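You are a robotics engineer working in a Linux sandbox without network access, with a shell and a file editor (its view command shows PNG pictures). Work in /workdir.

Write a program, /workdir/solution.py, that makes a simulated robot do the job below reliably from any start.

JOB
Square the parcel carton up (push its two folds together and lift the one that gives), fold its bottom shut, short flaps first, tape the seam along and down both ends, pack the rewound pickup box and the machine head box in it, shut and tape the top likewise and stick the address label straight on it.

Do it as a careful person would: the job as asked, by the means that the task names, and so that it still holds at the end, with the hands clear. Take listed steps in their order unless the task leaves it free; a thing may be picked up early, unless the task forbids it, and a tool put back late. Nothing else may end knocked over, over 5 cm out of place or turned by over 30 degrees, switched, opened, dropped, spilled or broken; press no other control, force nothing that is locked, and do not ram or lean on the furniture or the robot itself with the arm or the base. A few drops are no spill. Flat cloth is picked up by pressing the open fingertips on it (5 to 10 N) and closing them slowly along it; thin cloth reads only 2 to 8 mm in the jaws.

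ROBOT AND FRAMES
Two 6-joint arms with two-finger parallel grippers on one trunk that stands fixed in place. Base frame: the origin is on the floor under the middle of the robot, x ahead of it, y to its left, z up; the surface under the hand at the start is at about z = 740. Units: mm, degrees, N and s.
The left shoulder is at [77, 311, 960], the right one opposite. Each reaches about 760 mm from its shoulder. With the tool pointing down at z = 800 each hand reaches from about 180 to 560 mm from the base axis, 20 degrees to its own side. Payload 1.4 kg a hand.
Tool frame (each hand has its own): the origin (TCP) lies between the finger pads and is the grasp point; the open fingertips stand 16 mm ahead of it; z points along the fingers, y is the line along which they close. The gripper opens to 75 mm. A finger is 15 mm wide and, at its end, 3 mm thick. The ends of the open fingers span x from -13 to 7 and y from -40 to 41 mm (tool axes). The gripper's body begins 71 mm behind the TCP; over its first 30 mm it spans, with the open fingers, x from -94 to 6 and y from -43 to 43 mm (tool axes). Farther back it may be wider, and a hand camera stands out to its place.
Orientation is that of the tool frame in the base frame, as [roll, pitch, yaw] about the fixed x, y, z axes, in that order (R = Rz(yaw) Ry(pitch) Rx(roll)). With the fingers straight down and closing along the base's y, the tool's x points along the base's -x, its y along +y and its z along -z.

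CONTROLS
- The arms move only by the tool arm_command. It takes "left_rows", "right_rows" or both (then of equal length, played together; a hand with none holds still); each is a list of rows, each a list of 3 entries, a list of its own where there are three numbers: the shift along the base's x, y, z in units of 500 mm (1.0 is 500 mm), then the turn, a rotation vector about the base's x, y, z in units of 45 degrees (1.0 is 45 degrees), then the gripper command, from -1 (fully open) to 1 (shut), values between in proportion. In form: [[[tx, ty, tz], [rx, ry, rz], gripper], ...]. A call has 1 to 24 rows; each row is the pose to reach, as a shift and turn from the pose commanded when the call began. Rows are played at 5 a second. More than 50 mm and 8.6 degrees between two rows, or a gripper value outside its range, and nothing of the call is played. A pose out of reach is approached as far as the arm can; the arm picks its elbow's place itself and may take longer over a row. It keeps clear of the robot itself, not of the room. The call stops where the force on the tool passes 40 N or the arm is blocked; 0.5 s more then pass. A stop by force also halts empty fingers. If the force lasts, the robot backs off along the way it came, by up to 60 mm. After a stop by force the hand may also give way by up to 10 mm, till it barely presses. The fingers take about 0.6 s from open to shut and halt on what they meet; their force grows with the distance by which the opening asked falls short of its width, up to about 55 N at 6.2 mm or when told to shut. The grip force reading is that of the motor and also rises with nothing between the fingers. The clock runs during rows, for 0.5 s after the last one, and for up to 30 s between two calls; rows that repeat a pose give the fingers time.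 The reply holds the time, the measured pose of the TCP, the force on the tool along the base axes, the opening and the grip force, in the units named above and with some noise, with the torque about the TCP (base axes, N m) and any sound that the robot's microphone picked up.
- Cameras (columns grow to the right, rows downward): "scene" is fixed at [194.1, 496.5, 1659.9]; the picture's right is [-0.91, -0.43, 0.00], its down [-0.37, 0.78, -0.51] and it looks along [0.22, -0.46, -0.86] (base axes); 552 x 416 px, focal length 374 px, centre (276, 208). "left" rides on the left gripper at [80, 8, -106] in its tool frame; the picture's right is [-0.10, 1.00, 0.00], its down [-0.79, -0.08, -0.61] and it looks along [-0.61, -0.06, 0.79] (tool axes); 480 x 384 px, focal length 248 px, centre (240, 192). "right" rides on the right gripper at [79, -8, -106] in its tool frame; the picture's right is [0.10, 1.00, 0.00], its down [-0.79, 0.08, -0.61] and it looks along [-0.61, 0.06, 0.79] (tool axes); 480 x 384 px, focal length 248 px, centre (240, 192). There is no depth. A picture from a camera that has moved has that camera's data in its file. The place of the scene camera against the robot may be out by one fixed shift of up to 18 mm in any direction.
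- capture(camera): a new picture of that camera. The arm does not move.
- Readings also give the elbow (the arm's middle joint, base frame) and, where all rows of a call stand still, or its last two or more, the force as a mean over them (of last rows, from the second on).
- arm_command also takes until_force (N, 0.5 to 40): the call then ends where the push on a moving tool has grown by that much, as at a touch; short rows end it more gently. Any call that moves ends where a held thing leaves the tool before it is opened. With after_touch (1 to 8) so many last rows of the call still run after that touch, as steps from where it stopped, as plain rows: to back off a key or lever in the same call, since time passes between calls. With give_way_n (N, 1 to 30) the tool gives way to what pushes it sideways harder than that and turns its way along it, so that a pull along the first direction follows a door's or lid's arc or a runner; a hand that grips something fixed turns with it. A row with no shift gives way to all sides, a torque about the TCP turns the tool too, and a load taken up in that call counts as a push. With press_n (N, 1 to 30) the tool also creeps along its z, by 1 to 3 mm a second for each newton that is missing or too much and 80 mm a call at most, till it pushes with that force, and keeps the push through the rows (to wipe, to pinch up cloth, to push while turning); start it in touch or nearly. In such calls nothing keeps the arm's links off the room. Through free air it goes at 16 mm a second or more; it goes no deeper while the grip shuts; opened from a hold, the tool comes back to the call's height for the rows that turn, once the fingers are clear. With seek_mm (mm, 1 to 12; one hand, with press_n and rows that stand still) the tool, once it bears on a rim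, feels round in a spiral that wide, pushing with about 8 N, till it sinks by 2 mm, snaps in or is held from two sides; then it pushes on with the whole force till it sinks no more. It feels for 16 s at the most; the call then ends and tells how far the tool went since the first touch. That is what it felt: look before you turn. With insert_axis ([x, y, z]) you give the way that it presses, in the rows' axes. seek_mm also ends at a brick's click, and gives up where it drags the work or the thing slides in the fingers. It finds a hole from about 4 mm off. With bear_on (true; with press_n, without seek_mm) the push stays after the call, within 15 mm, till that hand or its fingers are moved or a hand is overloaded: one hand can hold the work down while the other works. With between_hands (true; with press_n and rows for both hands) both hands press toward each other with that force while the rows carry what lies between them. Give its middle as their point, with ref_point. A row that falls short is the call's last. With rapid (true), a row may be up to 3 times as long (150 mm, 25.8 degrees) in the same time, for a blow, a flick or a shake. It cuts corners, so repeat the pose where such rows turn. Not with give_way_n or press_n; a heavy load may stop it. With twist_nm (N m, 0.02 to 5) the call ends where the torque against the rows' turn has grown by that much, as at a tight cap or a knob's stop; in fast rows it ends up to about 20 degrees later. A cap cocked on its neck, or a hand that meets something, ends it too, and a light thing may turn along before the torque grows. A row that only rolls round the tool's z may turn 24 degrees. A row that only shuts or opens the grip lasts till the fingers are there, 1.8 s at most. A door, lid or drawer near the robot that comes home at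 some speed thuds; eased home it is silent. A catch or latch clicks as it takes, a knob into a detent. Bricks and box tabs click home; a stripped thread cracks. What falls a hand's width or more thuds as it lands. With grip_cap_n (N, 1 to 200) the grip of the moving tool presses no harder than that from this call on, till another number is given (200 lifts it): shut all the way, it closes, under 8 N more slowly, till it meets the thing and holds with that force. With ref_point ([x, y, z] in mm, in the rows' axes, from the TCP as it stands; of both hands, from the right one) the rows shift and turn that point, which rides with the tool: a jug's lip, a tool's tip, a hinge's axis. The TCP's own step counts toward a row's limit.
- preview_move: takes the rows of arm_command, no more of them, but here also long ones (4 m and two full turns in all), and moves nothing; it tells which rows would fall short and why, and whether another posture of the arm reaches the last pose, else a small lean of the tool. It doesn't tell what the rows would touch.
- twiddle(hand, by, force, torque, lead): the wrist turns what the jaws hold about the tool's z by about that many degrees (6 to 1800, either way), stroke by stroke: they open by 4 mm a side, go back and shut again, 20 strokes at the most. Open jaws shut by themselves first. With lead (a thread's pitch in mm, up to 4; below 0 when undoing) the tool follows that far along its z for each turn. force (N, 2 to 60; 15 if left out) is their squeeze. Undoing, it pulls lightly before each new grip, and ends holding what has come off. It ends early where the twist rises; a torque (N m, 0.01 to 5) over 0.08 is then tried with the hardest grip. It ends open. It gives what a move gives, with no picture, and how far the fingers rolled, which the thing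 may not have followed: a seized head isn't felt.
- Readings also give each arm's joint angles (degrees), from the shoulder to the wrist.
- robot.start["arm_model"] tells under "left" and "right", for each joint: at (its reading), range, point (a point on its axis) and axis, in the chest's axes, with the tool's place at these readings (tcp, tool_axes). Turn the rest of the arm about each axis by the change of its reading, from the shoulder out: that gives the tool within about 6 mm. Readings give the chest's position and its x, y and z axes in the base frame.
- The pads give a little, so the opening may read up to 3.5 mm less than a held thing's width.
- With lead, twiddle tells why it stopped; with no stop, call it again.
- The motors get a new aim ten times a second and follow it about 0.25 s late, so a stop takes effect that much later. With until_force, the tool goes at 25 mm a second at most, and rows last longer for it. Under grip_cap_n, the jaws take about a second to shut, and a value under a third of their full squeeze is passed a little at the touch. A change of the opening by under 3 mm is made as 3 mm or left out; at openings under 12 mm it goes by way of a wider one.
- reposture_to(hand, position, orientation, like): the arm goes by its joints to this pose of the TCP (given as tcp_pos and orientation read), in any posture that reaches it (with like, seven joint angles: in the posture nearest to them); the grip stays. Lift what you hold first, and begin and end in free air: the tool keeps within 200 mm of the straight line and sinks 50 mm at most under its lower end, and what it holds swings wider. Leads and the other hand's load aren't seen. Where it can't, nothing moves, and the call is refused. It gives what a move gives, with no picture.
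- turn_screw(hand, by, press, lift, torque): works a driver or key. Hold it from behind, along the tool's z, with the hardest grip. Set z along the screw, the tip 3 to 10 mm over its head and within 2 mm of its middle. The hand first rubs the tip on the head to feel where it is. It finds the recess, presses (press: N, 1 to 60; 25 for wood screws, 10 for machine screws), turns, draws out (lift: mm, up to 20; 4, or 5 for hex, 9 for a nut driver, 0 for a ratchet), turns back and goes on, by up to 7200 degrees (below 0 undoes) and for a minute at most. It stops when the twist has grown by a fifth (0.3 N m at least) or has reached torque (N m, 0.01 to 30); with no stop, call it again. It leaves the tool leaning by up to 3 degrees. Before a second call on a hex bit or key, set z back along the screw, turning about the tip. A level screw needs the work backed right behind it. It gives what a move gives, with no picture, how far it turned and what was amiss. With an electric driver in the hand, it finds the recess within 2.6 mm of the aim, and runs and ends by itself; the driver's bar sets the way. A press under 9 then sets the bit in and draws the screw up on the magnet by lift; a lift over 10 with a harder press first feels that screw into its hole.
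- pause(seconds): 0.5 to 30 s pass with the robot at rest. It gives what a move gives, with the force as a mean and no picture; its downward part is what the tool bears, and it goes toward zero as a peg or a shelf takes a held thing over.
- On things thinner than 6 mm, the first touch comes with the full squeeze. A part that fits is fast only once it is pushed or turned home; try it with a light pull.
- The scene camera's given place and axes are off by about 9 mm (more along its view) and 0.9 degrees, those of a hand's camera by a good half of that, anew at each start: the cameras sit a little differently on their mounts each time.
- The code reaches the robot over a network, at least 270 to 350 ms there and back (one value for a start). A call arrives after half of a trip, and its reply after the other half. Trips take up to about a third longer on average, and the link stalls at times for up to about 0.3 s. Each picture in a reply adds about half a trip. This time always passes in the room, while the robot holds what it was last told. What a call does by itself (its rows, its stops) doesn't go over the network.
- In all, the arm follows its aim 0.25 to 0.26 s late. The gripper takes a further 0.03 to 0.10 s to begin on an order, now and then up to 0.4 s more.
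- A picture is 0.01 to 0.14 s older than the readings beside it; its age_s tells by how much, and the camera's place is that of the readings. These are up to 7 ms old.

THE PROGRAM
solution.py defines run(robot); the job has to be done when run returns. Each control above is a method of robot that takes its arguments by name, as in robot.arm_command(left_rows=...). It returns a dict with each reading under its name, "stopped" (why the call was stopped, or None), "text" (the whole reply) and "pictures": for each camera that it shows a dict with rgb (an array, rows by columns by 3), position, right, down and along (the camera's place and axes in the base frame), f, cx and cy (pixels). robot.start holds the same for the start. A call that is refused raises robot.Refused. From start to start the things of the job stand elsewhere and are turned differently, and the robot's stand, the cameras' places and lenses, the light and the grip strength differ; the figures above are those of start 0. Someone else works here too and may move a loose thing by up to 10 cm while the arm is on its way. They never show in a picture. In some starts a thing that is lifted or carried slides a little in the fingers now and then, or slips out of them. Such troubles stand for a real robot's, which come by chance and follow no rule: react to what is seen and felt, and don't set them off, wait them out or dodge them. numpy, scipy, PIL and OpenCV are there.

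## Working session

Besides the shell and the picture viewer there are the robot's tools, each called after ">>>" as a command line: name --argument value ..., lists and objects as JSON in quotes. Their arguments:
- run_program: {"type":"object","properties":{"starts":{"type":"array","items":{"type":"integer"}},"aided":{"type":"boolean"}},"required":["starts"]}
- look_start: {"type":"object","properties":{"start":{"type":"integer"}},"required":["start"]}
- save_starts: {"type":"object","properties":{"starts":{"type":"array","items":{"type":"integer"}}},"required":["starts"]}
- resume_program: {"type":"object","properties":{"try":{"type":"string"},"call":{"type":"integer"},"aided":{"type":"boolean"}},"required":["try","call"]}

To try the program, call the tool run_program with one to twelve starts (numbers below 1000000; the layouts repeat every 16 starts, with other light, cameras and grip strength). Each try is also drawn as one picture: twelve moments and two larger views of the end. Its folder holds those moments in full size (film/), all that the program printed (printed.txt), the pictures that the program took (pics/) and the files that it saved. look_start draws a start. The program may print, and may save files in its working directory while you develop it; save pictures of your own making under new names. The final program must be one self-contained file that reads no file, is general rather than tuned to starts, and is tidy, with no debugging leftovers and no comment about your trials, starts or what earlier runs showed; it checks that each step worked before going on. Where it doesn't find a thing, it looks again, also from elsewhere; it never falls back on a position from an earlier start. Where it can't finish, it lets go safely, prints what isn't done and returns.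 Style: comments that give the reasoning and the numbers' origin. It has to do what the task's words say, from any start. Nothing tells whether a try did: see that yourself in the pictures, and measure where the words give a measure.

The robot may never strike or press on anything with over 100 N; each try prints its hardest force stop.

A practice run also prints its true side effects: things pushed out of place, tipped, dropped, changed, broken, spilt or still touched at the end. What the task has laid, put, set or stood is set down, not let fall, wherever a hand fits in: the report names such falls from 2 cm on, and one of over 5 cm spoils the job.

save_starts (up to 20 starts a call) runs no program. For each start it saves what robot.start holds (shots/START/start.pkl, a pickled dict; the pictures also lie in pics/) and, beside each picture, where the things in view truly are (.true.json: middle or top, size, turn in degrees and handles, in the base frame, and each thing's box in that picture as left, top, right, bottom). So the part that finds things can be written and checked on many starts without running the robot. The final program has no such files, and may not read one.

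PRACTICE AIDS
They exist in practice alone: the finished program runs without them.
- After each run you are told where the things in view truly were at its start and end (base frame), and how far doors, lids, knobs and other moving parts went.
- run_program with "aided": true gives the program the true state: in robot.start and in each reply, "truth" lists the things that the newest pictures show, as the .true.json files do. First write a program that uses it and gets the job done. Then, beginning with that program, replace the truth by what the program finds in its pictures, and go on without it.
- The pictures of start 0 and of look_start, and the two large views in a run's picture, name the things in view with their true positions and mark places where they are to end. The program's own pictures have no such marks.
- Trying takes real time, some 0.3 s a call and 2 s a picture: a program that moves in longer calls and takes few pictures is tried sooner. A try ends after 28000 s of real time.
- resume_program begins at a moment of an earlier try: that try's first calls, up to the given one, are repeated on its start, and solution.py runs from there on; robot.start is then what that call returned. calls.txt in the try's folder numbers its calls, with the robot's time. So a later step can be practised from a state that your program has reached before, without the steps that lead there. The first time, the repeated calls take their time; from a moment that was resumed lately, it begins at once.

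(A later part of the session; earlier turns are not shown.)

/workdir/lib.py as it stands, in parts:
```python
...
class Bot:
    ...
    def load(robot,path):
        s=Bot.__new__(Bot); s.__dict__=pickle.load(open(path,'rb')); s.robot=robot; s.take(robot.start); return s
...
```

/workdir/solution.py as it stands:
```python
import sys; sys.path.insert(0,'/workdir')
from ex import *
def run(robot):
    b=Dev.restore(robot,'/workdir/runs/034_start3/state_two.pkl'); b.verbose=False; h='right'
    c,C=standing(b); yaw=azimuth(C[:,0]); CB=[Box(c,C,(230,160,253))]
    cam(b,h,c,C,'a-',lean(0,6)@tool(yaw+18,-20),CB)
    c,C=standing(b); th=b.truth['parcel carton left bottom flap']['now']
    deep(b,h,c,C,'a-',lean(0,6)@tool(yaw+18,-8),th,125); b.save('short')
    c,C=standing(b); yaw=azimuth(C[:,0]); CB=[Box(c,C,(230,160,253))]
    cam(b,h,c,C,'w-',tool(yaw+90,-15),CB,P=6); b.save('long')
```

```bash
cd /workdir; ls; wc -l core.py dev.py ex.py solution.py tools.py; cat core.py
```

```text
__pycache__
core.py
dev.py
ex.py
kin.py
lib.py
pics
runs
shots
solution.py
start0
t.py
t2.py
t3.py
tab.py
tools.py
v
  381 core.py
   66 dev.py
  155 ex.py
   10 solution.py
   48 tools.py
  660 total
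import functools
import itertools
from collections import namedtuple

import cv2
import numpy as np
from scipy.optimize import least_squares
from scipy.sparse.csgraph import dijkstra
from scipy.spatial.transform import Rotation


# ---------------------------------------------------------------- geometry

def V(*a):
    return np.array(a, float)


X, Y, Z = np.eye(3)
HANDS = ('left', 'right')
TABLE = 740.0


def unit(v):
    return np.asarray(v, float) / np.linalg.norm(v)


def sin(deg):
    return np.sin(np.radians(deg))


def cos(deg):
    return np.cos(np.radians(deg))


def exp(turn):
    """Rotation matrix of a rotation vector in degrees."""
    return Rotation.from_rotvec(np.radians(turn)).as_matrix()


def log(R):
    return np.degrees(Rotation.from_matrix(R).as_rotvec())


def Rz(deg):
    return exp(Z * deg)


def heading(deg):
    return V(cos(deg), sin(deg), 0)


def azimuth(v):
    return np.degrees(np.arctan2(v[1], v[0]))


def wrap(deg, period=360):
    return (deg + period / 2) % period - period / 2


def frame(z, x):
    """Axes with this z, and x as near to the given one as can be."""
    z = unit(z)
    x = unit(x - z * (x @ z))
    return np.stack([x, np.cross(z, x), z], 1)


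def blend(A, B, t):
    return exp(log(B @ A.T) * t) @ A


DOWN = frame(-Z, -X)


def tool(az, tilt, roll=0):
    """Fingers leaning by tilt from straight down toward az; at roll 0 the camera trails."""
    return Rz(az) @ exp(-Y * tilt) @ DOWN @ Rz(roll)


Box = namedtuple('Box', 'c R size')


def box_distance(P, box):
    d = np.abs((P - box.c) @ box.R) - np.asarray(box.size) / 2
    return np.linalg.norm(np.maximum(d, 0), axis=-1) + np.minimum(d.max(-1), 0)


# ---------------------------------------------------------------- the arms

# Link lengths and joint ranges as robot.start["arm_model"] gives them.
BASE = {'left': V(60, 300, 960), 'right': V(60, -300, 960)}
UPPER, FORE, WRIST, CRANK = 264.0, 252.2, 74.0, 13.76
HAND = V(44, 0, 166.3)
Q_MIN, Q_MAX = V(-140, -88, 2, -88, -88, -118), V(140, 118, 175, 88, 88, 118)
# Each joint is a spring (N m/rad): torque reading over deflection.
STIFFNESS = V(80, 80, 80, 10, 10, 10)
TIP = V(0, 0, 16)


def ik(hand, p, R):
    """Joint angles, least margin to a limit (degrees) and points along the links; takes stacks."""
    W = p - R @ HAND - BASE[hand]
    a = np.arctan2(W[..., 1], W[..., 0])
    ca, sa = np.cos(a), np.sin(a)

    def in_plane(v):
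        return ca * v[..., 0] + sa * v[..., 1], ca * v[..., 1] - sa * v[..., 0], v[..., 2]

    def point(r, z):
        return BASE[hand] + np.stack([(20 + r) * ca, (20 + r) * sa, z], -1)

    zx, zy, zz = in_plane(R[..., 2])
    xx, xy, xz = in_plane(R[..., 0])
    yaw, pitch = np.arcsin(np.clip(zy, -1, 1)), np.arctan2(-zz, zx)
    cp, sp = np.cos(pitch), np.sin(pitch)
    roll = np.arctan2(np.cos(yaw) * xy - np.sin(yaw) * (xx * cp - xz * sp), -xx * sp - xz * cp)
    r, z = np.hypot(W[..., 0], W[..., 1]) - 20 - WRIST * cp, W[..., 2] + WRIST * sp
    d = np.hypot(r, z)
    bend = np.arccos(np.clip((d * d - UPPER ** 2 - FORE ** 2) / (2 * UPPER * FORE), -1, 1))
    j2 = np.arctan2(r, z) - np.arctan2(FORE * np.sin(bend), UPPER + FORE * np.cos(bend))
    j3 = bend + np.radians(CRANK)
    q = np.degrees(np.stack([a, j2, j3, pitch + np.pi / 2 - j2 - j3, yaw, roll], -1))
    margin = np.minimum(np.minimum(q - Q_MIN, Q_MAX - q).min(-1), (UPPER + FORE - d) / 2)
    elbow, wrist, last = point(UPPER * np.sin(j2), UPPER * np.cos(j2)), point(r, z), W + BASE[hand]
    motor = last + 55 * np.stack([sp * ca, sp * sa, cp], -1)
    links = np.stack([elbow, .67 * elbow + .33 * wrist, .33 * elbow + .67 * wrist, wrist, last, motor], -2)
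    return q, margin, links


def fk(hand, q):
    """TCP and axes at these joint angles; takes stacks."""
    a, j2, j3, j4, yaw, roll = np.moveaxis(q, -1, 0)[..., None]
    fore, pitch = j2 + j3 - CRANK, j2 + j3 + j4 - 90
    out, side = cos(a) * X + sin(a) * Y, cos(a) * Y - sin(a) * X
    ahead, below = cos(pitch) * out - sin(pitch) * Z, -sin(pitch) * out - cos(pitch) * Z
    last = (BASE[hand] + out * (20 + UPPER * sin(j2) + FORE * sin(fore))
            + Z * (UPPER * cos(j2) + FORE * cos(fore)) + WRIST * ahead)
    z, y = cos(yaw) * ahead + sin(yaw) * side, cos(yaw) * side - sin(yaw) * ahead
    x = cos(roll) * below + sin(roll) * y
    R = np.stack([x, np.cross(z, x), z], -1)
    return last + R @ HAND, R


def jacobian(hand, q):
    """Rows: the TCP's shift (m) and turn (rad) for one radian of each joint."""
    p, R = fk(hand, q)
    A, pitch = Rz(q[0]), q[1] + q[2] + q[3] - 90
    shoulder = BASE[hand] + 20 * A[:, 0]
    elbow = shoulder + A @ V(sin(q[1]), 0, cos(q[1])) * UPPER
    last = p - R @ HAND
    wrist = last - A @ V(cos(pitch), 0, -sin(pitch)) * WRIST
    axes = np.array([Z, A[:, 1], A[:, 1], A[:, 1], A @ V(sin(pitch), 0, cos(pitch)), R[:, 2]])
    points = np.array([BASE[hand], shoulder, elbow, wrist, last, last])
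    return np.vstack([np.cross(axes, p - points).T / 1000, axes.T])


def wrench(force, arm=0 * Z):
    """Force (N) and torque (N m) about the TCP, for a force that acts arm (mm) away from it."""
    return np.r_[force, np.cross(arm, force) / 1000]


@functools.lru_cache(None)
def hand_points(hand, opening):
    """Balls (middles in tool axes, radii) that cover the fin-shaped fingers, body and camera."""
    balls = []
    for side in (-1, 1):
        for z, x0, x1, thick in [(15, -7, 6, 3), (0, -17, 7, 4), (-18, -32, 8, 7), (-38, -50, 10, 14),
                                 (-50, -68, 11, 18), (-60, -92, 12, 21), (-70, -92, 12, 21)]:
            for x in np.linspace(x0, x1, 2 + int((x1 - x0) / 30)):
                balls += [(x, side * opening / 2, z, 0), (x, side * (opening / 2 + thick), z, 0)]
    balls += [(x, y, z, 0) for x in (-90, -44, 6) for y in (-43, 0, 43) for z in (-71, -85)]
    balls += [(-44, 0, -105, 30), (-44, 0, -135, 30), (-72, 0, -95, 18), (10, 0, -110, 8),
              (45, 0, -110, 8), (82, 8 if hand == 'left' else -8, -108, 18)]
    balls = np.array(balls, float)
    return balls[:, :3], balls[:, 3]


def arm_balls(hand, p, R, opening):
    """Balls that cover hand and arm at these poses, their radii, and the joint margin."""
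    _, margin, links = ik(hand, p, R)
    P, radii = hand_points(hand, opening)
    P = p[..., None, :] + P @ np.swapaxes(R, -1, -2)
    return np.concatenate([P, links], -2), np.r_[radii, 45, 38, 38, 42, 35, 36], margin


# The robot's own platform and mast, measured in the scene camera's pictures.
BODY = [Box(V(40, 0, 873), np.eye(3), (240, 840, 40)), Box(V(-40, 0, 1300), np.eye(3), (70, 70, 850))]


def clearance(P, radii, boxes):
    """Least distance of each set of balls from the table and the boxes."""
    d = (P[..., 2] - radii).min(-1) - TABLE
    for box in boxes:
        d = np.minimum(d, (box_distance(P, box) - radii).min(-1))
    return d


def arm_boxes(hand, p, R, opening):
    """The arm as an obstacle for the other one."""
    links = ik(hand, p, R)[2]
    boxes = [Box(p + R @ V(*c), R, size) for c, size in
             [((-5, 0, -4), (26, opening + 12, 40)), ((-21, 0, -34), (62, opening + 28, 22)),
              ((-41, 0, -58), (104, opening + 42, 28)), ((-44, 0, -85), (100, 86, 30)),
              ((-44, 0, -135), (64, 64, 70)), ((50, 0, -108), (100, 44, 36))]]
    for a, b in (BASE[hand], links[0]), (links[0], links[3]), (links[3], links[4]), (links[4], links[5]):
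        boxes.append(Box((a + b) / 2, frame(b - a, V(.3, .5, .8)), (76, 76, np.linalg.norm(b - a) + 60)))
    return boxes


def find_route(hand, start, goal, opening, boxes, held=None, wanted=25):
    """Joint angles along a free way between two postures, or None. A roadmap is searched, and
    only the legs of the shortest way are checked. Near its ends the way may be as tight as they are."""
    def room(q):
        p, R = fk(hand, q)
        P, radii, margin = arm_balls(hand, p, R, opening)
        if held is not None:
            P = np.concatenate([P, p[:, None] + held[0] @ np.swapaxes(R, 1, 2)], 1)
            radii = np.r_[radii, held[1]]
        return np.where(margin > min(3, tightest), clearance(P, radii, boxes), -99), p

    def leg(a, b):
        return a + (b - a) * np.linspace(0, 1, 2 + int(np.abs(b - a) @ lever / 22))[:, None]

    def free(q):
        d, p = room(q)
        near = [e - 2 + .25 * np.linalg.norm(p - at, axis=1) for e, at in zip(ends, places)]
        return d >= np.minimum(wanted, np.minimum(*near))

    lever = V(8, 8, 7, 4, 3, 2)  # about the mm that the hand moves for a degree of each joint
    tightest = min(ik(hand, *fk(hand, q))[1] for q in (start, goal)) - 1
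    ends, places = room(np.array([start, goal]))
    random = np.random.default_rng(0)
    for count in 0, 120, 500:
        nodes = [start, goal]
        for q in start, goal:
            p, R = fk(hand, q)
            for back, up in itertools.product((0, 40, 90), (0, 40, 90, 160)):
                nodes.append(ik(hand, p - R[:, 2] * back + Z * up, R)[0])
        t = random.random((count, 1))
        around = start + (goal - start) * t + random.normal(size=(count, 6)) * V(18, 18, 22, 22, 20, 25)
        nodes = np.vstack([nodes, around + V(0, -12, -5, 0, 0, 0)])
        keep = free(nodes) & (nodes > Q_MIN).all(1) & (nodes < Q_MAX).all(1)
        keep[:2] = True
        nodes = nodes[keep]
        cost = np.linalg.norm((nodes[:, None] - nodes) * lever, axis=2) + 40
        checked = set()
        for _ in range(40 + count):
            length, before = dijkstra(cost, indices=0, return_predecessors=True)
            if not np.isfinite(length[1]):
                break
            route = [1]
            while route[0]:
                route.insert(0, before[route[0]])
            for i, j in zip(route, route[1:]):
                if (i, j) not in checked and not free(leg(nodes[i], nodes[j])).all():
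                    cost[i, j] = cost[j, i] = 0
                    break
                checked.add((i, j))
            else:
                return np.vstack([leg(nodes[i], nodes[j])[1:] for i, j in zip(route, route[1:])])
    return None


# A wanted state of a hand: TCP, axes, opening (mm) and the wrench that it is to exert.
Way = namedtuple('Way', 'p R opening push', defaults=(None,) * 4)
FREE = np.zeros(6)


class Arms:
    """Plays wanted poses on the robot. The joints are springs, so a push or a carried weight
    is made by commanding each joint beyond its wanted angle by torque / stiffness."""

    def __init__(self, robot):
        self.robot, self.reply = robot, robot.start
        self.load = {h: (0.0, 0 * Z) for h in HANDS}
        self.sent = {h: self.pose(h) for h in HANDS}
        self.want = {h: Way(*self.pose(h), 75, FREE) for h in HANDS}

    def call(self, name, **args):
        reply = getattr(self.robot, name)(**args)
        if 'left_tcp_pos' in reply:
            self.reply = reply
        return reply

    def pose(self, hand):
        R = Rotation.from_euler('xyz', self.reply[hand + '_orientation'], degrees=True).as_matrix()
        return np.array(self.reply[hand + '_tcp_pos'], float), R

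    def opening(self, hand):
        return self.reply[hand + '_opening']

    def weight(self, hand, R):
        newtons, middle = self.load[hand]
        return wrench(newtons * Z, R @ middle)

    def command(self, hand, way):
        q = ik(hand, way.p, way.R)[0]
        push = way.push + self.weight(hand, way.R)
        q = q + np.degrees(jacobian(hand, q).T @ push / STIFFNESS)
        return fk(hand, np.clip(q, Q_MIN + 1, Q_MAX - 1))

    def line(self, hand, ways, step=35, turn=7, start=None):
        """Rows along straight lines through these ways; what a way leaves out stays as it was."""
        rows, last = [], start or self.want[hand]
        for way in ways:
            way = Way(*(a if b is None else b for a, b in zip(last, way)))
            spin = log(way.R @ last.R.T)
            n = int(np.ceil(max(1, np.linalg.norm(way.p - last.p) / step, np.linalg.norm(spin) / turn,
                                np.linalg.norm(way.push[:3] - last.push[:3]) / 2.5)))
            for t in np.arange(1, n + 1) / n:
                rows.append(Way(last.p + (way.p - last.p) * t, exp(spin * t) @ last.R, way.opening,
                                last.push + (way.push - last.push) * t))
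            last = way
        return rows

    def play(self, paths, **options):
        """Plays rows for one hand or both together; returns why it was stopped, or None."""
        n = max(len(rows) for rows in paths.values())
        steps, last = [], dict(self.sent)
        for i in range(n):
            ways = {h: rows[min(i, len(rows) - 1)] for h, rows in paths.items()}
            poses = {h: self.command(h, way) for h, way in ways.items()}
            parts = int(np.ceil(max(max(1, np.linalg.norm(p - last[h][0]) / 48,
                                        np.linalg.norm(log(R @ last[h][1].T)) / 8.3)
                                    for h, (p, R) in poses.items())))
            for t in np.arange(1, parts + 1) / parts:
                steps.append({h: (last[h][0] + (p - last[h][0]) * t, blend(last[h][1], R, t), ways[h])
                              for h, (p, R) in poses.items()})
            last.update(poses)
        for i in range(0, len(steps), 24):
            chunk = steps[i:i + 24]
            rows = {h + '_rows': [[((s[h][0] - self.sent[h][0]) / 500).tolist(),
                                   (log(s[h][1] @ self.sent[h][1].T) / 45).tolist(),
                                   float(np.clip(1 - s[h][2].opening / 37.5, -1, 1))] for s in chunk]
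                    for h in paths}
            reply = self.call('arm_command', **rows, **options)
            for h in paths:
                self.sent[h], self.want[h] = chunk[-1][h][:2], chunk[-1][h][2]
            if reply['stopped'] or 'as far as the arm can' in reply['text']:
                self.recover(paths)
                return reply['stopped'] or 'out of reach'
        return None

    def recover(self, hands):
        """After a stop the commanded pose isn't told; the motors' torque shows where it lies."""
        self.call('pause', seconds=1)
        for h in hands:
            p, R = self.pose(h)
            q = ik(h, p, R)[0]
            felt = np.r_[self.reply.get(h + '_mean force', self.reply[h + '_contact_force']),
                         self.reply[h + '_torque']]
            self.sent[h] = fk(h, q - np.degrees(jacobian(h, q).T @ felt / STIFFNESS))
            self.want[h] = Way(p, R, self.want[h].opening, FREE)

    def move(self, hand, *ways, step=35, turn=7, **options):
        return self.play({hand: self.line(hand, ways, step, turn)}, **options)

    def move_both(self, left, right, step=35, turn=7):
        return self.play({'left': self.line('left', left, step, turn),
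                          'right': self.line('right', right, step, turn)})

    def shift(self, hand, by, **options):
        return self.move(hand, Way(self.want[hand].p + by), **options)

    def grip(self, hand, opening, **options):
        way = self.want[hand]._replace(opening=opening)
        return self.play({hand: [way] * 3}, **options)

    def error(self, hand):
        """How far the hand is from where it is wanted: shift (mm) and turn (degrees)."""
        (p, R), want = self.pose(hand), self.want[hand]
        return p - want.p, log(R @ want.R.T)

    def exerted(self, hand, point=TIP):
        """The force (N) that the hand exerts at this point of the tool, from the springs' deflection."""
        p, R = self.pose(hand)
        q = ik(hand, p, R)[0]
        J = jacobian(hand, q)
        torque = STIFFNESS * np.radians(ik(hand, *self.sent[hand])[0] - q) - J.T @ self.weight(hand, R)
        A = J.T @ np.array([wrench(e, R @ point) for e in np.eye(3)]).T
        friction = V(.8, .8, .8, .15, .15, .15)
        return np.linalg.lstsq(A / friction[:, None], torque / friction, rcond=None)[0]
```

```bash
cd /workdir; cat dev.py; echo ------; cat ex.py; echo ------; cat solution.py; echo -----; cat tools.py
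```

```text
import pickle, core
from core import *
np.set_printoptions(precision=1, suppress=True, linewidth=200)
class Dev(Arms):
    n=0; verbose=True; strict=True
    def __init__(s,robot):
        s.truth={}; super().__init__(robot); s.take(robot.start)
    def take(s,r):
        for t in r.get('truth',[]) or []: s.truth[t['name']]=t
    def call(s,name,**k):
        s.n+=1; r=super().call(name,**k); s.take(r)
        if name=='arm_command':
            x=[l for l in r['text'].split('\n') if not l.startswith(('left_','right_','chest','time','left joints','right joints'))]
            if x or r['stopped']: print(f'  #{s.n} NOTE',r['stopped'],str(x)[:260])
        return r
    def cap(s,c): return s.call('capture',camera=c)['pictures'][c]
    def play(s,paths,**k):
        for h,rows in paths.items():
            q,m,_=ik(h,np.array([w.p for w in rows]),np.array([w.R for w in rows]))
            if m.min()<0: print('  UNREACHABLE',h,m.argmin(),len(m),q[m.argmin()].round(),m.min().round())
        r=super().play(paths,**k)
        if r and s.strict: raise RuntimeError(r)
        if s.verbose:
            for h in paths: s.show(h)
        return r
    def show(s,h):
        p,R=s.pose(h); e,t=s.error(h)
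        print(f"#{s.n} t{s.reply['time']:.0f} {h[0]}",p.round(),'e',e,t,'F',s.exerted(h),'op',s.opening(h),'m',ik(h,*s.sent[h])[1].round())
    def save(s,tag):
        d=dict(s.__dict__); d.pop('robot'); d['reply']={k:v for k,v in s.reply.items() if k!='pictures'}
        pickle.dump(d,open(f'state_{tag}.pkl','wb')); print('== saved',tag,'call',s.n)
    @classmethod
    def restore(cls,robot,path):
        s=cls.__new__(cls); d=pickle.load(open(path,'rb')); s.robot=robot
        if 'cmd' in d:
            s.reply=d['r']; s.n=d['n']; s.truth=d['truth']; s.sent=dict(d['cmd']); s.load={h:(0.,0*Z) for h in HANDS}
            s.want={h:Way(*s.sent[h],(1-d['g'][h])*37.5,FREE) for h in HANDS}
        else: s.__dict__.update(d)
        s.take(robot.start); return s
    def ang(s):
        t=s.truth.get('parcel carton',{})
        print('   ',' '.join(f"{n[14]}{n.split()[3][0].upper()}={t['now']:.0f}" for n,t in sorted(s.truth.items()) if n.startswith('parcel carton ') and 'now' in t and not n.endswith(('back wall','right wall')) and abs(t['now'])>2.5),[int(x) for x in t.get('centre',[])],t.get('yaw'),t.get('tilt'))
def hop(b,goals,lift=90,opening=None):
    P={}
    for h,(p,R) in goals.items():
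        w=b.want[h]; q0=ik(h,w.p+Z*lift,w.R)[0]; q1=ik(h,p+Z*lift,R)[0]
        P[h]=b.line(h,[Way(*fk(h,q0+(q1-q0)*t),opening,FREE) for t in np.linspace(0,1,2+int(np.abs(q1-q0).max()/7))]+[Way(p,R)],step=30)
    return b.play(P)
OTHER={'left':'right','right':'left'}
def tbox(t,grow=0): return Box(np.array(t['centre'],float),Rz(t['yaw']),np.array(t['size'])+grow)
def leaflet_box(c,yaw):
    n=heading(yaw+90); s=unit(n*96+Z*265); return Box(V(c[0],c[1],872)-n*48+n*20,frame(s,heading(yaw)),(420,44,282))
def room(b,skip=()):
    B=list(BODY)
    for n,t in b.truth.items():
        if n in('red tape gun','olive work board','label feeder','rewound pickup box','machine head box') and n not in skip: B.append(tbox(t))
    t=b.truth.get('carton leaflet',{'centre':[738,-174],'yaw':-94}); B.append(leaflet_box(t['centre'],t['yaw']))
    return B
def other(b,h):
    o=OTHER[h]; return arm_boxes(o,*b.want[o][:2],b.want[o].opening)
def go(b,h,p,R,opening=None,boxes=(),held=None,skip=(),slow=1):
    w=b.want[h]; op=w.opening if opening is None else opening
    Q=find_route(h,ik(h,w.p,w.R)[0],ik(h,p,R)[0],max(op,w.opening),room(b,skip)+list(boxes)+other(b,h),held)
    if Q is None: raise RuntimeError('no route')
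    Q=np.vstack([Q[:-1][::2//slow],Q[-1:]])
    return b.play({h:[Way(a,c,op,FREE) for a,c in zip(*fk(h,Q))]})
------
from dev import *
def plan_squeeze(h,poses,u,w,lo,hi,opening=50,als=(15,25,35,45,55,65)):
    e1=V(0,0,1); e2=np.cross(u,e1); G=list(itertools.product(als,range(0,360,10),(1,-1))); R=[]
    for al,th,sg in G:
        e=e1*cos(th)+e2*sin(th); R.append(frame(-u*cos(al)+e*sin(al),sg*(e*cos(al)+u*sin(al))))
    R=np.array(R); p=u*w-R@TIP; P,r=hand_points(h,opening); Q=p[:,None]+P@np.swapaxes(R,1,2)
    d=box_distance(Q,Box((lo+hi)/2,np.eye(3),hi-lo))-r; free=d[:,P[:,2]<-30].min(1)>6
    c=np.array([x[0] for x in poses]); C=np.array([x[1] for x in poses])
    Q,r,m=arm_balls(h,np.einsum('tjk,gk->gtj',C,p)+c,C[None]@R[:,None],opening)
    sc=np.where(free,np.minimum(m.min(1),(Q[...,2]-r).min((1,2))-750),-99); i=sc.argmax()
    print(h,'squeeze',G[i],round(sc[i])); return p[i],R[i]
def quarter(b,c0,C0,c1,C1,axis,lo,hi,N=15):
    corners=np.array(list(itertools.product(*zip(lo,hi)))); poses=[]
    for t in np.linspace(0,1,19):
        C=blend(C0,C1,t); c=c0+(c1-c0)*t; c[2]=740-(corners@C.T)[:,2].min()+min(20,300*t,300*(1-t)); poses.append((c,C))
    ul=np.eye(3)[axis]*np.sign(C0[1,axis]); w=hi[axis]+4
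    U={'left':ul,'right':-ul}; G={h:plan_squeeze(h,poses[::3],U[h],w,lo,hi) for h in U}
    def at(h,P,d=0,N=N,dz=0):
        R=P[1]@G[h][1]; return Way(P[0]+P[1]@(G[h][0]+U[h]*d)+Z*dz,R,50,wrench(-N*P[1]@U[h],R@TIP))
    def both(f,**k): b.move_both(f('left'),f('right'),**k); b.cap('scene'); b.ang()
    hop(b,{h:at(h,poses[0],30)[:2] for h in U},opening=50)
    both(lambda h:[at(h,poses[0],0,0),at(h,poses[0])],step=6); b.save('bite')
    both(lambda h:[at(h,P) for P in poses[1:4]],step=10)
    if b.truth['parcel carton']['centre'][2]<760: return
    both(lambda h:[at(h,P) for P in poses[4:10]],step=10)
    both(lambda h:[at(h,P) for P in poses[10:]]+[at(h,poses[-1],dz=-5)],step=10)
    both(lambda h:[at(h,poses[-1],0,0,-3),at(h,poses[-1],30,0,-3)],step=8)
def carton(b):
    t=b.truth['parcel carton inside']; C=Rz(t['yaw']); c=np.array(t['top'])+C[:,1]*44.5; c[2]=740
    return c,t['yaw'],C
L2,W2,H2,FL=110,75,50.5,76
CORN=np.array(list(itertools.product((-L2,L2),(-W2,W2),(-H2-FL,H2+FL))))
def rest(c,C,corners=CORN):
    return V(c[0],c[1],740-(corners@C.T)[:,2].min())
def pinch(c,C,beta,s,sg,off=0,depth=20):
    F=C@exp(-X*beta); z=-F[:,2]*cos(s)+F[:,0]*sin(s)
    return c+C@V(off,W2-1.7,H2)+F[:,2]*(FL-depth),frame(z,sg*np.cross(F[:,1],z))
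def tip_path(c0,yaw0,c1,yaw1,b0,s,sg,off=0):
    out=[]
    for t in np.linspace(0,1,16):
        a=heading(yaw0); C=exp(-a*90*t)@np.stack([a,Z,np.cross(a,Z)],1); 
        out.append(pinch(rest(c0+(c1-c0)*t*0+heading(yaw0+90)*60*t,C),C,b0*(1-t),s,sg,off))
    cm=c0+heading(yaw0+90)*60
    for t in np.linspace(0,1,10)[1:]:
        C=Rz(yaw0+(yaw1-yaw0)*t); out.append(pinch(rest(cm+(c1-cm)*t,C),C,0,s,sg,off))
    return out
def tip_path(c0,yaw0,c1,yaw1,b0,s,sg,off=0,b1=0):
    out=[]
    for t in np.linspace(0,1,19):
        k=np.clip(t*1.3-.1,0,1); a=heading(yaw0+(yaw1-yaw0)*k); C=exp(-a*90*t)@np.stack([a,Z,np.cross(a,Z)],1); 
        out.append(pinch(rest(c0+(c1-c0)*k,C),C,b0*(1-t)+b1*t,s,sg,off))
    return out
# flaps: name -> (outward side vector in carton axes, half length, hinge distance, hinge height)
SIDES={'a+':(X,72,L2-1.7,H2-4),'a-':(-X,72,L2-1.7,H2-4),'w+':(Y,107,W2-1.7,H2),'w-':(-Y,107,W2-1.7,H2)}
def flap_point(c,C,k,ang,r,along=0,out=0):
    n,_,d,h=SIDES[k]; e=Z*cos(ang)-n*sin(ang); f=n*cos(ang)+Z*sin(ang)
    return c+C@(n*d+Z*h+e*r+f*out+np.cross(Z,n)*along)
def flap_box(c,C,k,ang):
    n,l,d,h=SIDES[k]; e=Z*cos(ang)-n*sin(ang)
    return Box(flap_point(c,C,k,ang,FL/2),C@frame(e,np.cross(Z,n)),(2*l,3.5,FL))
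def wall_boxes(c,C):
    return [Box(c+C@(n*d-Z*38),C@frame(Z,np.cross(Z,n)),(2*l+6,3.5,2*H2+76)) for n,l,d,h in SIDES.values()]
GRID=[(az,t,r) for t in range(0,81,10) for az in (range(-180,180,15) if t else [0]) for r in range(-180,180,15)]
GR=np.array([tool(*g) for g in GRID])
def best_R(h,tips,obst,opening=0,touch=None,extra=None,verbose=True):
    tips=np.array(tips); p=tips[None]-(GR@TIP)[:,None]; R=np.broadcast_to(GR[:,None],p.shape+(3,))
    m=ik(h,p,R)[1].min(1); I=np.where(m>4)[0]
    Q,r,_=arm_balls(h,p[I],R[I],opening); P,_=hand_points(h,opening); far=np.r_[P[:,2]<-10,[True]*6]
    d=np.full(len(I),99.)
    for t in range(len(tips)):
        for B in obst[t]: d=np.minimum(d,(box_distance(Q[:,t],B)-r)[:,far].min(1))
        if touch: d=np.minimum(d,(box_distance(Q[:,t],touch[t])-r)[:,far].min(1)+12)
    d=np.minimum(d,(Q[...,2]-r)[...,far].min((1,2))-745)
    sc=np.minimum(m[I],d)+.2*np.minimum(m[I],25)+.2*np.minimum(d,25)
    if extra: sc=sc+extra(GR[I])
    j=sc.argmax(); print(h,'R',GRID[I[j]],'margin',m[I[j]].round(),'clear',d[j].round()); return GR[I[j]]
def standing(b,top=False):
    T=b.truth; f,k=T['parcel carton']['centre'],T['parcel carton back wall']['centre']
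    return (np.array(f,float)+k)/2,Rz(T['parcel carton']['yaw'])
def fold(b,h,c,C,k,state,end=120,r=62,along=0,angs=None):
    A=np.r_[-22,np.linspace(0,end,9)]
    tips=[flap_point(c,C,k,a,r,along,3) for a in A]
    others=[flap_box(c,C,j,v) for j,v in state.items() if j!=k]+wall_boxes(c,C)
    R=best_R(h,tips,[others]*len(A),touch=[flap_box(c,C,k,max(a,0)) for a in A])
    return [(t-R@TIP,R) for t in tips]
def hinge_pt(c,C,k,n_,z_,along=0):
    n,_,d,h=SIDES[k]; return c+C@(n*(d+n_)+Z*(h+z_)+np.cross(Z,n)*along)
def stroke(b,c,C,k,R,end=125,r=55,along=0,n0=25,look=True):
    T=lambda n_,z_:Way(hinge_pt(c,C,k,n_,z_,along)-R@TIP,R,0)
    hop(b,{'right':T(n0,90)[:2]},lift=10,opening=0)
    def rep():
        if look: b.cap('scene'); b.ang()
    b.move('right',T(n0,45),T((n0-r)/2+8,27),step=8); rep()
    b.move('right',T(-r,4),step=8); rep()
    b.move('right',*[T(-r*sin(a),r*cos(a)+4) for a in np.linspace(90,end,4)],step=8); rep()
    b.move('right',T(-r+10,45),step=15); rep()
    b.move('right',T(-r+10,95),step=25)
def lean(az,t): return exp(-heading(az+90)*t)
def fold2(b,c,C,S,jobs,end,steps=(1,4,7),hold=False):
    A=np.r_[-22,np.linspace(0,end,9)]; r=np.interp(A,[60,120],[62,52]); P={}; 
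    for h,(k,along) in jobs.items():
        tips=[flap_point(c,C,k,a,rr,along,3) for a,rr in zip(A,r)]
        ks=[j for j,_ in jobs.values()]; side=Box(c+C[:,0]*(300 if h=='left' else -300),C,(600,900,900))
        obst=[[flap_box(c,C,j,max(a,0) if j in ks else v) for j,v in S.items() if j!=k]+wall_boxes(c,C)+[side] for a in A]
        R=best_R(h,tips,obst,touch=[flap_box(c,C,k,max(a,0)) for a in A]); P[h]=[(t-R@TIP,R) for t in tips]
    if b is None: return
    hop(b,{h:(P[h][0][0]+Z*10,P[h][0][1]) for h in P},lift=35,opening=0)
    for i in steps:
        b.move_both(*[[Way(*x) for x in P[h][i:i+3]] for h in HANDS],step=8); b.cap('scene'); b.ang()
    if hold: return
    b.move_both(*[[Way(P[h][-1][0]-P[h][-1][1][:,2]*30+Z*50),Way(P[h][-1][0]-P[h][-1][1][:,2]*70+Z*70)] for h in HANDS],step=15); b.cap('scene'); b.ang()
def track(b,P,cap=10,gain=.9,look=1):
    n=len(next(iter(P.values()))); F={h:b.want[h].push[:3] for h in P}
    for i in range(n):
        b.play({h:b.line(h,[Way(*P[h][i],None,wrench(F[h],P[h][i][1]@TIP))],step=10) for h in P})
        for h in P:
            f=F[h]+gain*(b.exerted(h)-F[h]); F[h]=f*min(1,cap/np.linalg.norm(f))
        if look and (i%look==look-1 or i==n-1):
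            b.cap('scene'); print(i,*[f"{h[0]} e{b.error(h)[0]} F{b.exerted(h)}" for h in P],end=''); b.ang()
def arcs(c,C,S,jobs,A,R=None):
    r=np.interp(A,[60,120],[62,55]); P={}
    for h,(k,along) in jobs.items():
        tips=[flap_point(c,C,k,a,rr,along,3) for a,rr in zip(A,r)]
        ks=[j for j,_ in jobs.values()]; side=Box(c+C[:,0]*(300 if h=='left' else -300),C,(600,900,900))
        obst=[[flap_box(c,C,j,max(a,0) if j in ks else v) for j,v in S.items() if j!=k]+wall_boxes(c,C)+[side]*(len(jobs)>1) for a in A]
        Rh=best_R(h,tips[::2],obst[::2],touch=[flap_box(c,C,k,max(a,0)) for a in A[::2]]) if R is None else R[h]; P[h]=[(t-Rh@TIP,Rh) for t in tips]
    return P
def pinch_flap(h,c,C,k,ang=0,along=0,depth=20,skews=range(-60,61,15)):
    B=flap_box(c,C,k,ang); p=flap_point(c,C,k,ang,FL-depth,along); best=None
    for s in skews:
        for sg in(1,-1):
            z=-B.R[:,2]*cos(s)+B.R[:,0]*sin(s); R=frame(z,sg*np.cross(B.R[:,1],z))
            Q,r,m=arm_balls(h,np.array([p,p+Z*50]),np.array([R,R]),0)
            d=(Q[0]-p)@B.R[:,2]-r-depth; d=d[np.r_[hand_points(h,0)[0][:,2]<-45,[True]*6]].min()
            sc=min(m.min(),d+10)
            if best is None or sc>best[0]: best=(sc,s,sg,R)
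    print(h,'pinch',best[:3]); return p,best[3]
def hand_boxes(h,p,R):
    return [Box(p+R@V(-44,0,-110),R,(100,86,110)),Box(p+R@V(-20,0,-25),R,(60,30,80)),Box(p+R@V(55,0,-108),R,(90,36,36)),Box(p+R@V(-44,0,-200),R,(90,90,120))]
def say(b,h,tag=''):
    b.cap('scene'); print(tag,f"e{b.error(h)[0]} F{b.exerted(h)}",end=''); b.ang()
def cam(b,h,c,C,k,R,CB,th0=0,end=92,along=0,P=4):
    n=C@SIDES[k][0]; fin=R@V(-26,0,-11); corner=R@V(-7,0,16)
    W=lambda th,r,pt,F:Way(flap_point(c,C,k,th,r,along,2)-pt,R,0,wrench(-F*Z,pt))
    w=W(th0,76,fin,0); go(b,h,w.p+Z*25,R,0,CB); b.move(h,w,W(th0+4,76,fin,P*.6),*[W(t,76,fin,P) for t in np.linspace(th0+10,max(30,th0+15),3)],step=8); say(b,h,'30')
    b.move(h,*[W(t,76,fin,P) for t in (38,46,55)],step=8); say(b,h,'55')
    b.move(h,W(25,76,fin,0),Way(W(25,76,fin,0).p+Z*30),step=15); say(b,h,'up')
def deep(b,h,c,C,k,R,th0,end,wait=0,r=62,along=0):
    n=C@SIDES[k][0]; pt=R@V(5,0,16)
    W=lambda th,F:Way(flap_point(c,C,k,th,r,along,2)-pt,R,0,wrench(-F*Z+n*max(0,th-110)/15,pt))
    b.move(h,Way(W(th0,0).p+Z*20,R,0,FREE),W(th0,0),*[W(t,3.5) for t in np.linspace(th0+5,90,4)],step=8); say(b,h,'90')
    for lo,hi in[(100,end)]*(end>100):
        b.move(h,*[W(t,4.5) for t in np.linspace(lo,hi,3)],step=8); say(b,h,hi)
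    if wait: b.call('pause',seconds=wait); say(b,h,'wait')
    b.move(h,*[W(t,0) for t in np.linspace(end-10,45,4)],Way(W(45,0).p+Z*40),step=12); say(b,h,'up')
------
import sys; sys.path.insert(0,'/workdir')
from ex import *
def run(robot):
    b=Dev.restore(robot,'/workdir/runs/034_start3/state_two.pkl'); b.verbose=False; h='right'
    c,C=standing(b); yaw=azimuth(C[:,0]); CB=[Box(c,C,(230,160,253))]
    cam(b,h,c,C,'a-',lean(0,6)@tool(yaw+18,-20),CB)
    c,C=standing(b); th=b.truth['parcel carton left bottom flap']['now']
    deep(b,h,c,C,'a-',lean(0,6)@tool(yaw+18,-8),th,125); b.save('short')
    c,C=standing(b); yaw=azimuth(C[:,0]); CB=[Box(c,C,(230,160,253))]
    cam(b,h,c,C,'w-',tool(yaw+90,-15),CB,P=6); b.save('long')
-----
import numpy as np, cv2, json
from PIL import Image
def load(path):
    j=json.load(open(path[:-4]+'.json'))
    j['rgb']=np.array(Image.open(path).convert('RGB'))
    return j
def proj(c,P):
    P=np.asarray(P,float); d=P-np.array(c['position'])
    z=d@np.array(c['along'])
    return np.stack([c['cx']+c['f']*(d@np.array(c['right']))/z, c['cy']+c['f']*(d@np.array(c['down']))/z],-1)
def crop(path,box,s,out):
    im=Image.open(path).convert('RGB').crop(box)
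    im=im.resize((int(im.width*s),int(im.height*s)),Image.LANCZOS); im.save(out); return im
def montage(paths,cols,out,s=1.0):
    ims=[Image.open(p).convert('RGB') if isinstance(p,str) else p for p in paths]
    ims=[i.resize((int(i.width*s),int(i.height*s)),Image.LANCZOS) for i in ims]
    w=max(i.width for i in ims);h=max(i.height for i in ims)
    rows=(len(ims)+cols-1)//cols
    W=Image.new('RGB',(w*cols,h*rows))
    for k,i in enumerate(ims): W.paste(i,((k%cols)*w,(k//cols)*h))
    W.save(out)
import glob,sys
def pics(run,skip=3):
    return sorted(glob.glob(f'/workdir/runs/{run:03d}_*/pics/*.png'))[skip:]
def sheet(run,sel=None,cols=3,s=1.0,skip=3,out='v/a.png'):
    from PIL import ImageDraw
    f=pics(run,skip)
    if sel is not None: f=[f[i] for i in sel] if not isinstance(sel,slice) else f[sel]
    ims=[]
    for p in f:
        im=Image.open(p).convert('RGB'); ImageDraw.Draw(im).text((3,3),p.split('/')[-1][:-4],fill=(255,255,0)); ims.append(im)
    montage(ims,cols,out,s); print(len(pics(run,skip)),'pics')
def rect(c,o,ex,ey,xr,yr,s=3,grid=20):
    """rectified view of the plane o+x*ex+y*ey (y up)"""
    xs=np.arange(xr[0],xr[1],1/s); ys=np.arange(yr[1],yr[0],-1/s)
    P=np.array(o,float)+xs[None,:,None]*np.array(ex,float)+ys[:,None,None]*np.array(ey,float)
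    uv=proj(c,P).astype(np.float32)
    im=cv2.remap(np.ascontiguousarray(c['rgb']),uv[...,0]-.5,uv[...,1]-.5,cv2.INTER_CUBIC)
    if grid:
        o2=im.copy()
        for x in range(int(np.ceil(xr[0]/grid))*grid,int(xr[1]),grid):
            k=int((x-xr[0])*s); cv2.line(o2,(k,0),(k,im.shape[0]),(0,255,255),1)
        for y in range(int(np.ceil(yr[0]/grid))*grid,int(yr[1]),grid):
            k=int((yr[1]-y)*s); cv2.line(o2,(0,k),(im.shape[1],k),(0,255,255),1)
        im=cv2.addWeighted(im,.7,o2,.3,0)
        for x in range(int(np.ceil(xr[0]/grid))*grid,int(xr[1]),grid): cv2.putText(im,str(x),(int((x-xr[0])*s)+2,12),0,.4,(255,255,0))
        for y in range(int(np.ceil(yr[0]/grid))*grid,int(yr[1]),grid): cv2.putText(im,str(y),(2,int((yr[1]-y)*s)-2),0,.4,(255,255,0))
    return Image.fromarray(im)
```

```bash
cd /workdir; ls runs/035_start3 runs/035_start3/pics | head -50; python3 -c "
import json
for t in json.load(open('shots/3/pics/000_scene.true.json')): print(t)
" | cut -c1-400
```

```text
runs/035_start3:
calls.txt
film
film.png
pics
printed.txt
solution.py
state_long.pkl
state_short.pkl

runs/035_start3/pics:
131_scene.json
131_scene.png
136_scene.json
136_scene.png
138_scene.json
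138_scene.png
140_scene.json
140_scene.png
142_scene.json
142_scene.png
144_scene.json
144_scene.png
146_scene.json
146_scene.png
149_scene.json
149_scene.png
151_scene.json
151_scene.png
153_scene.json
153_scene.png
time_s
things
```

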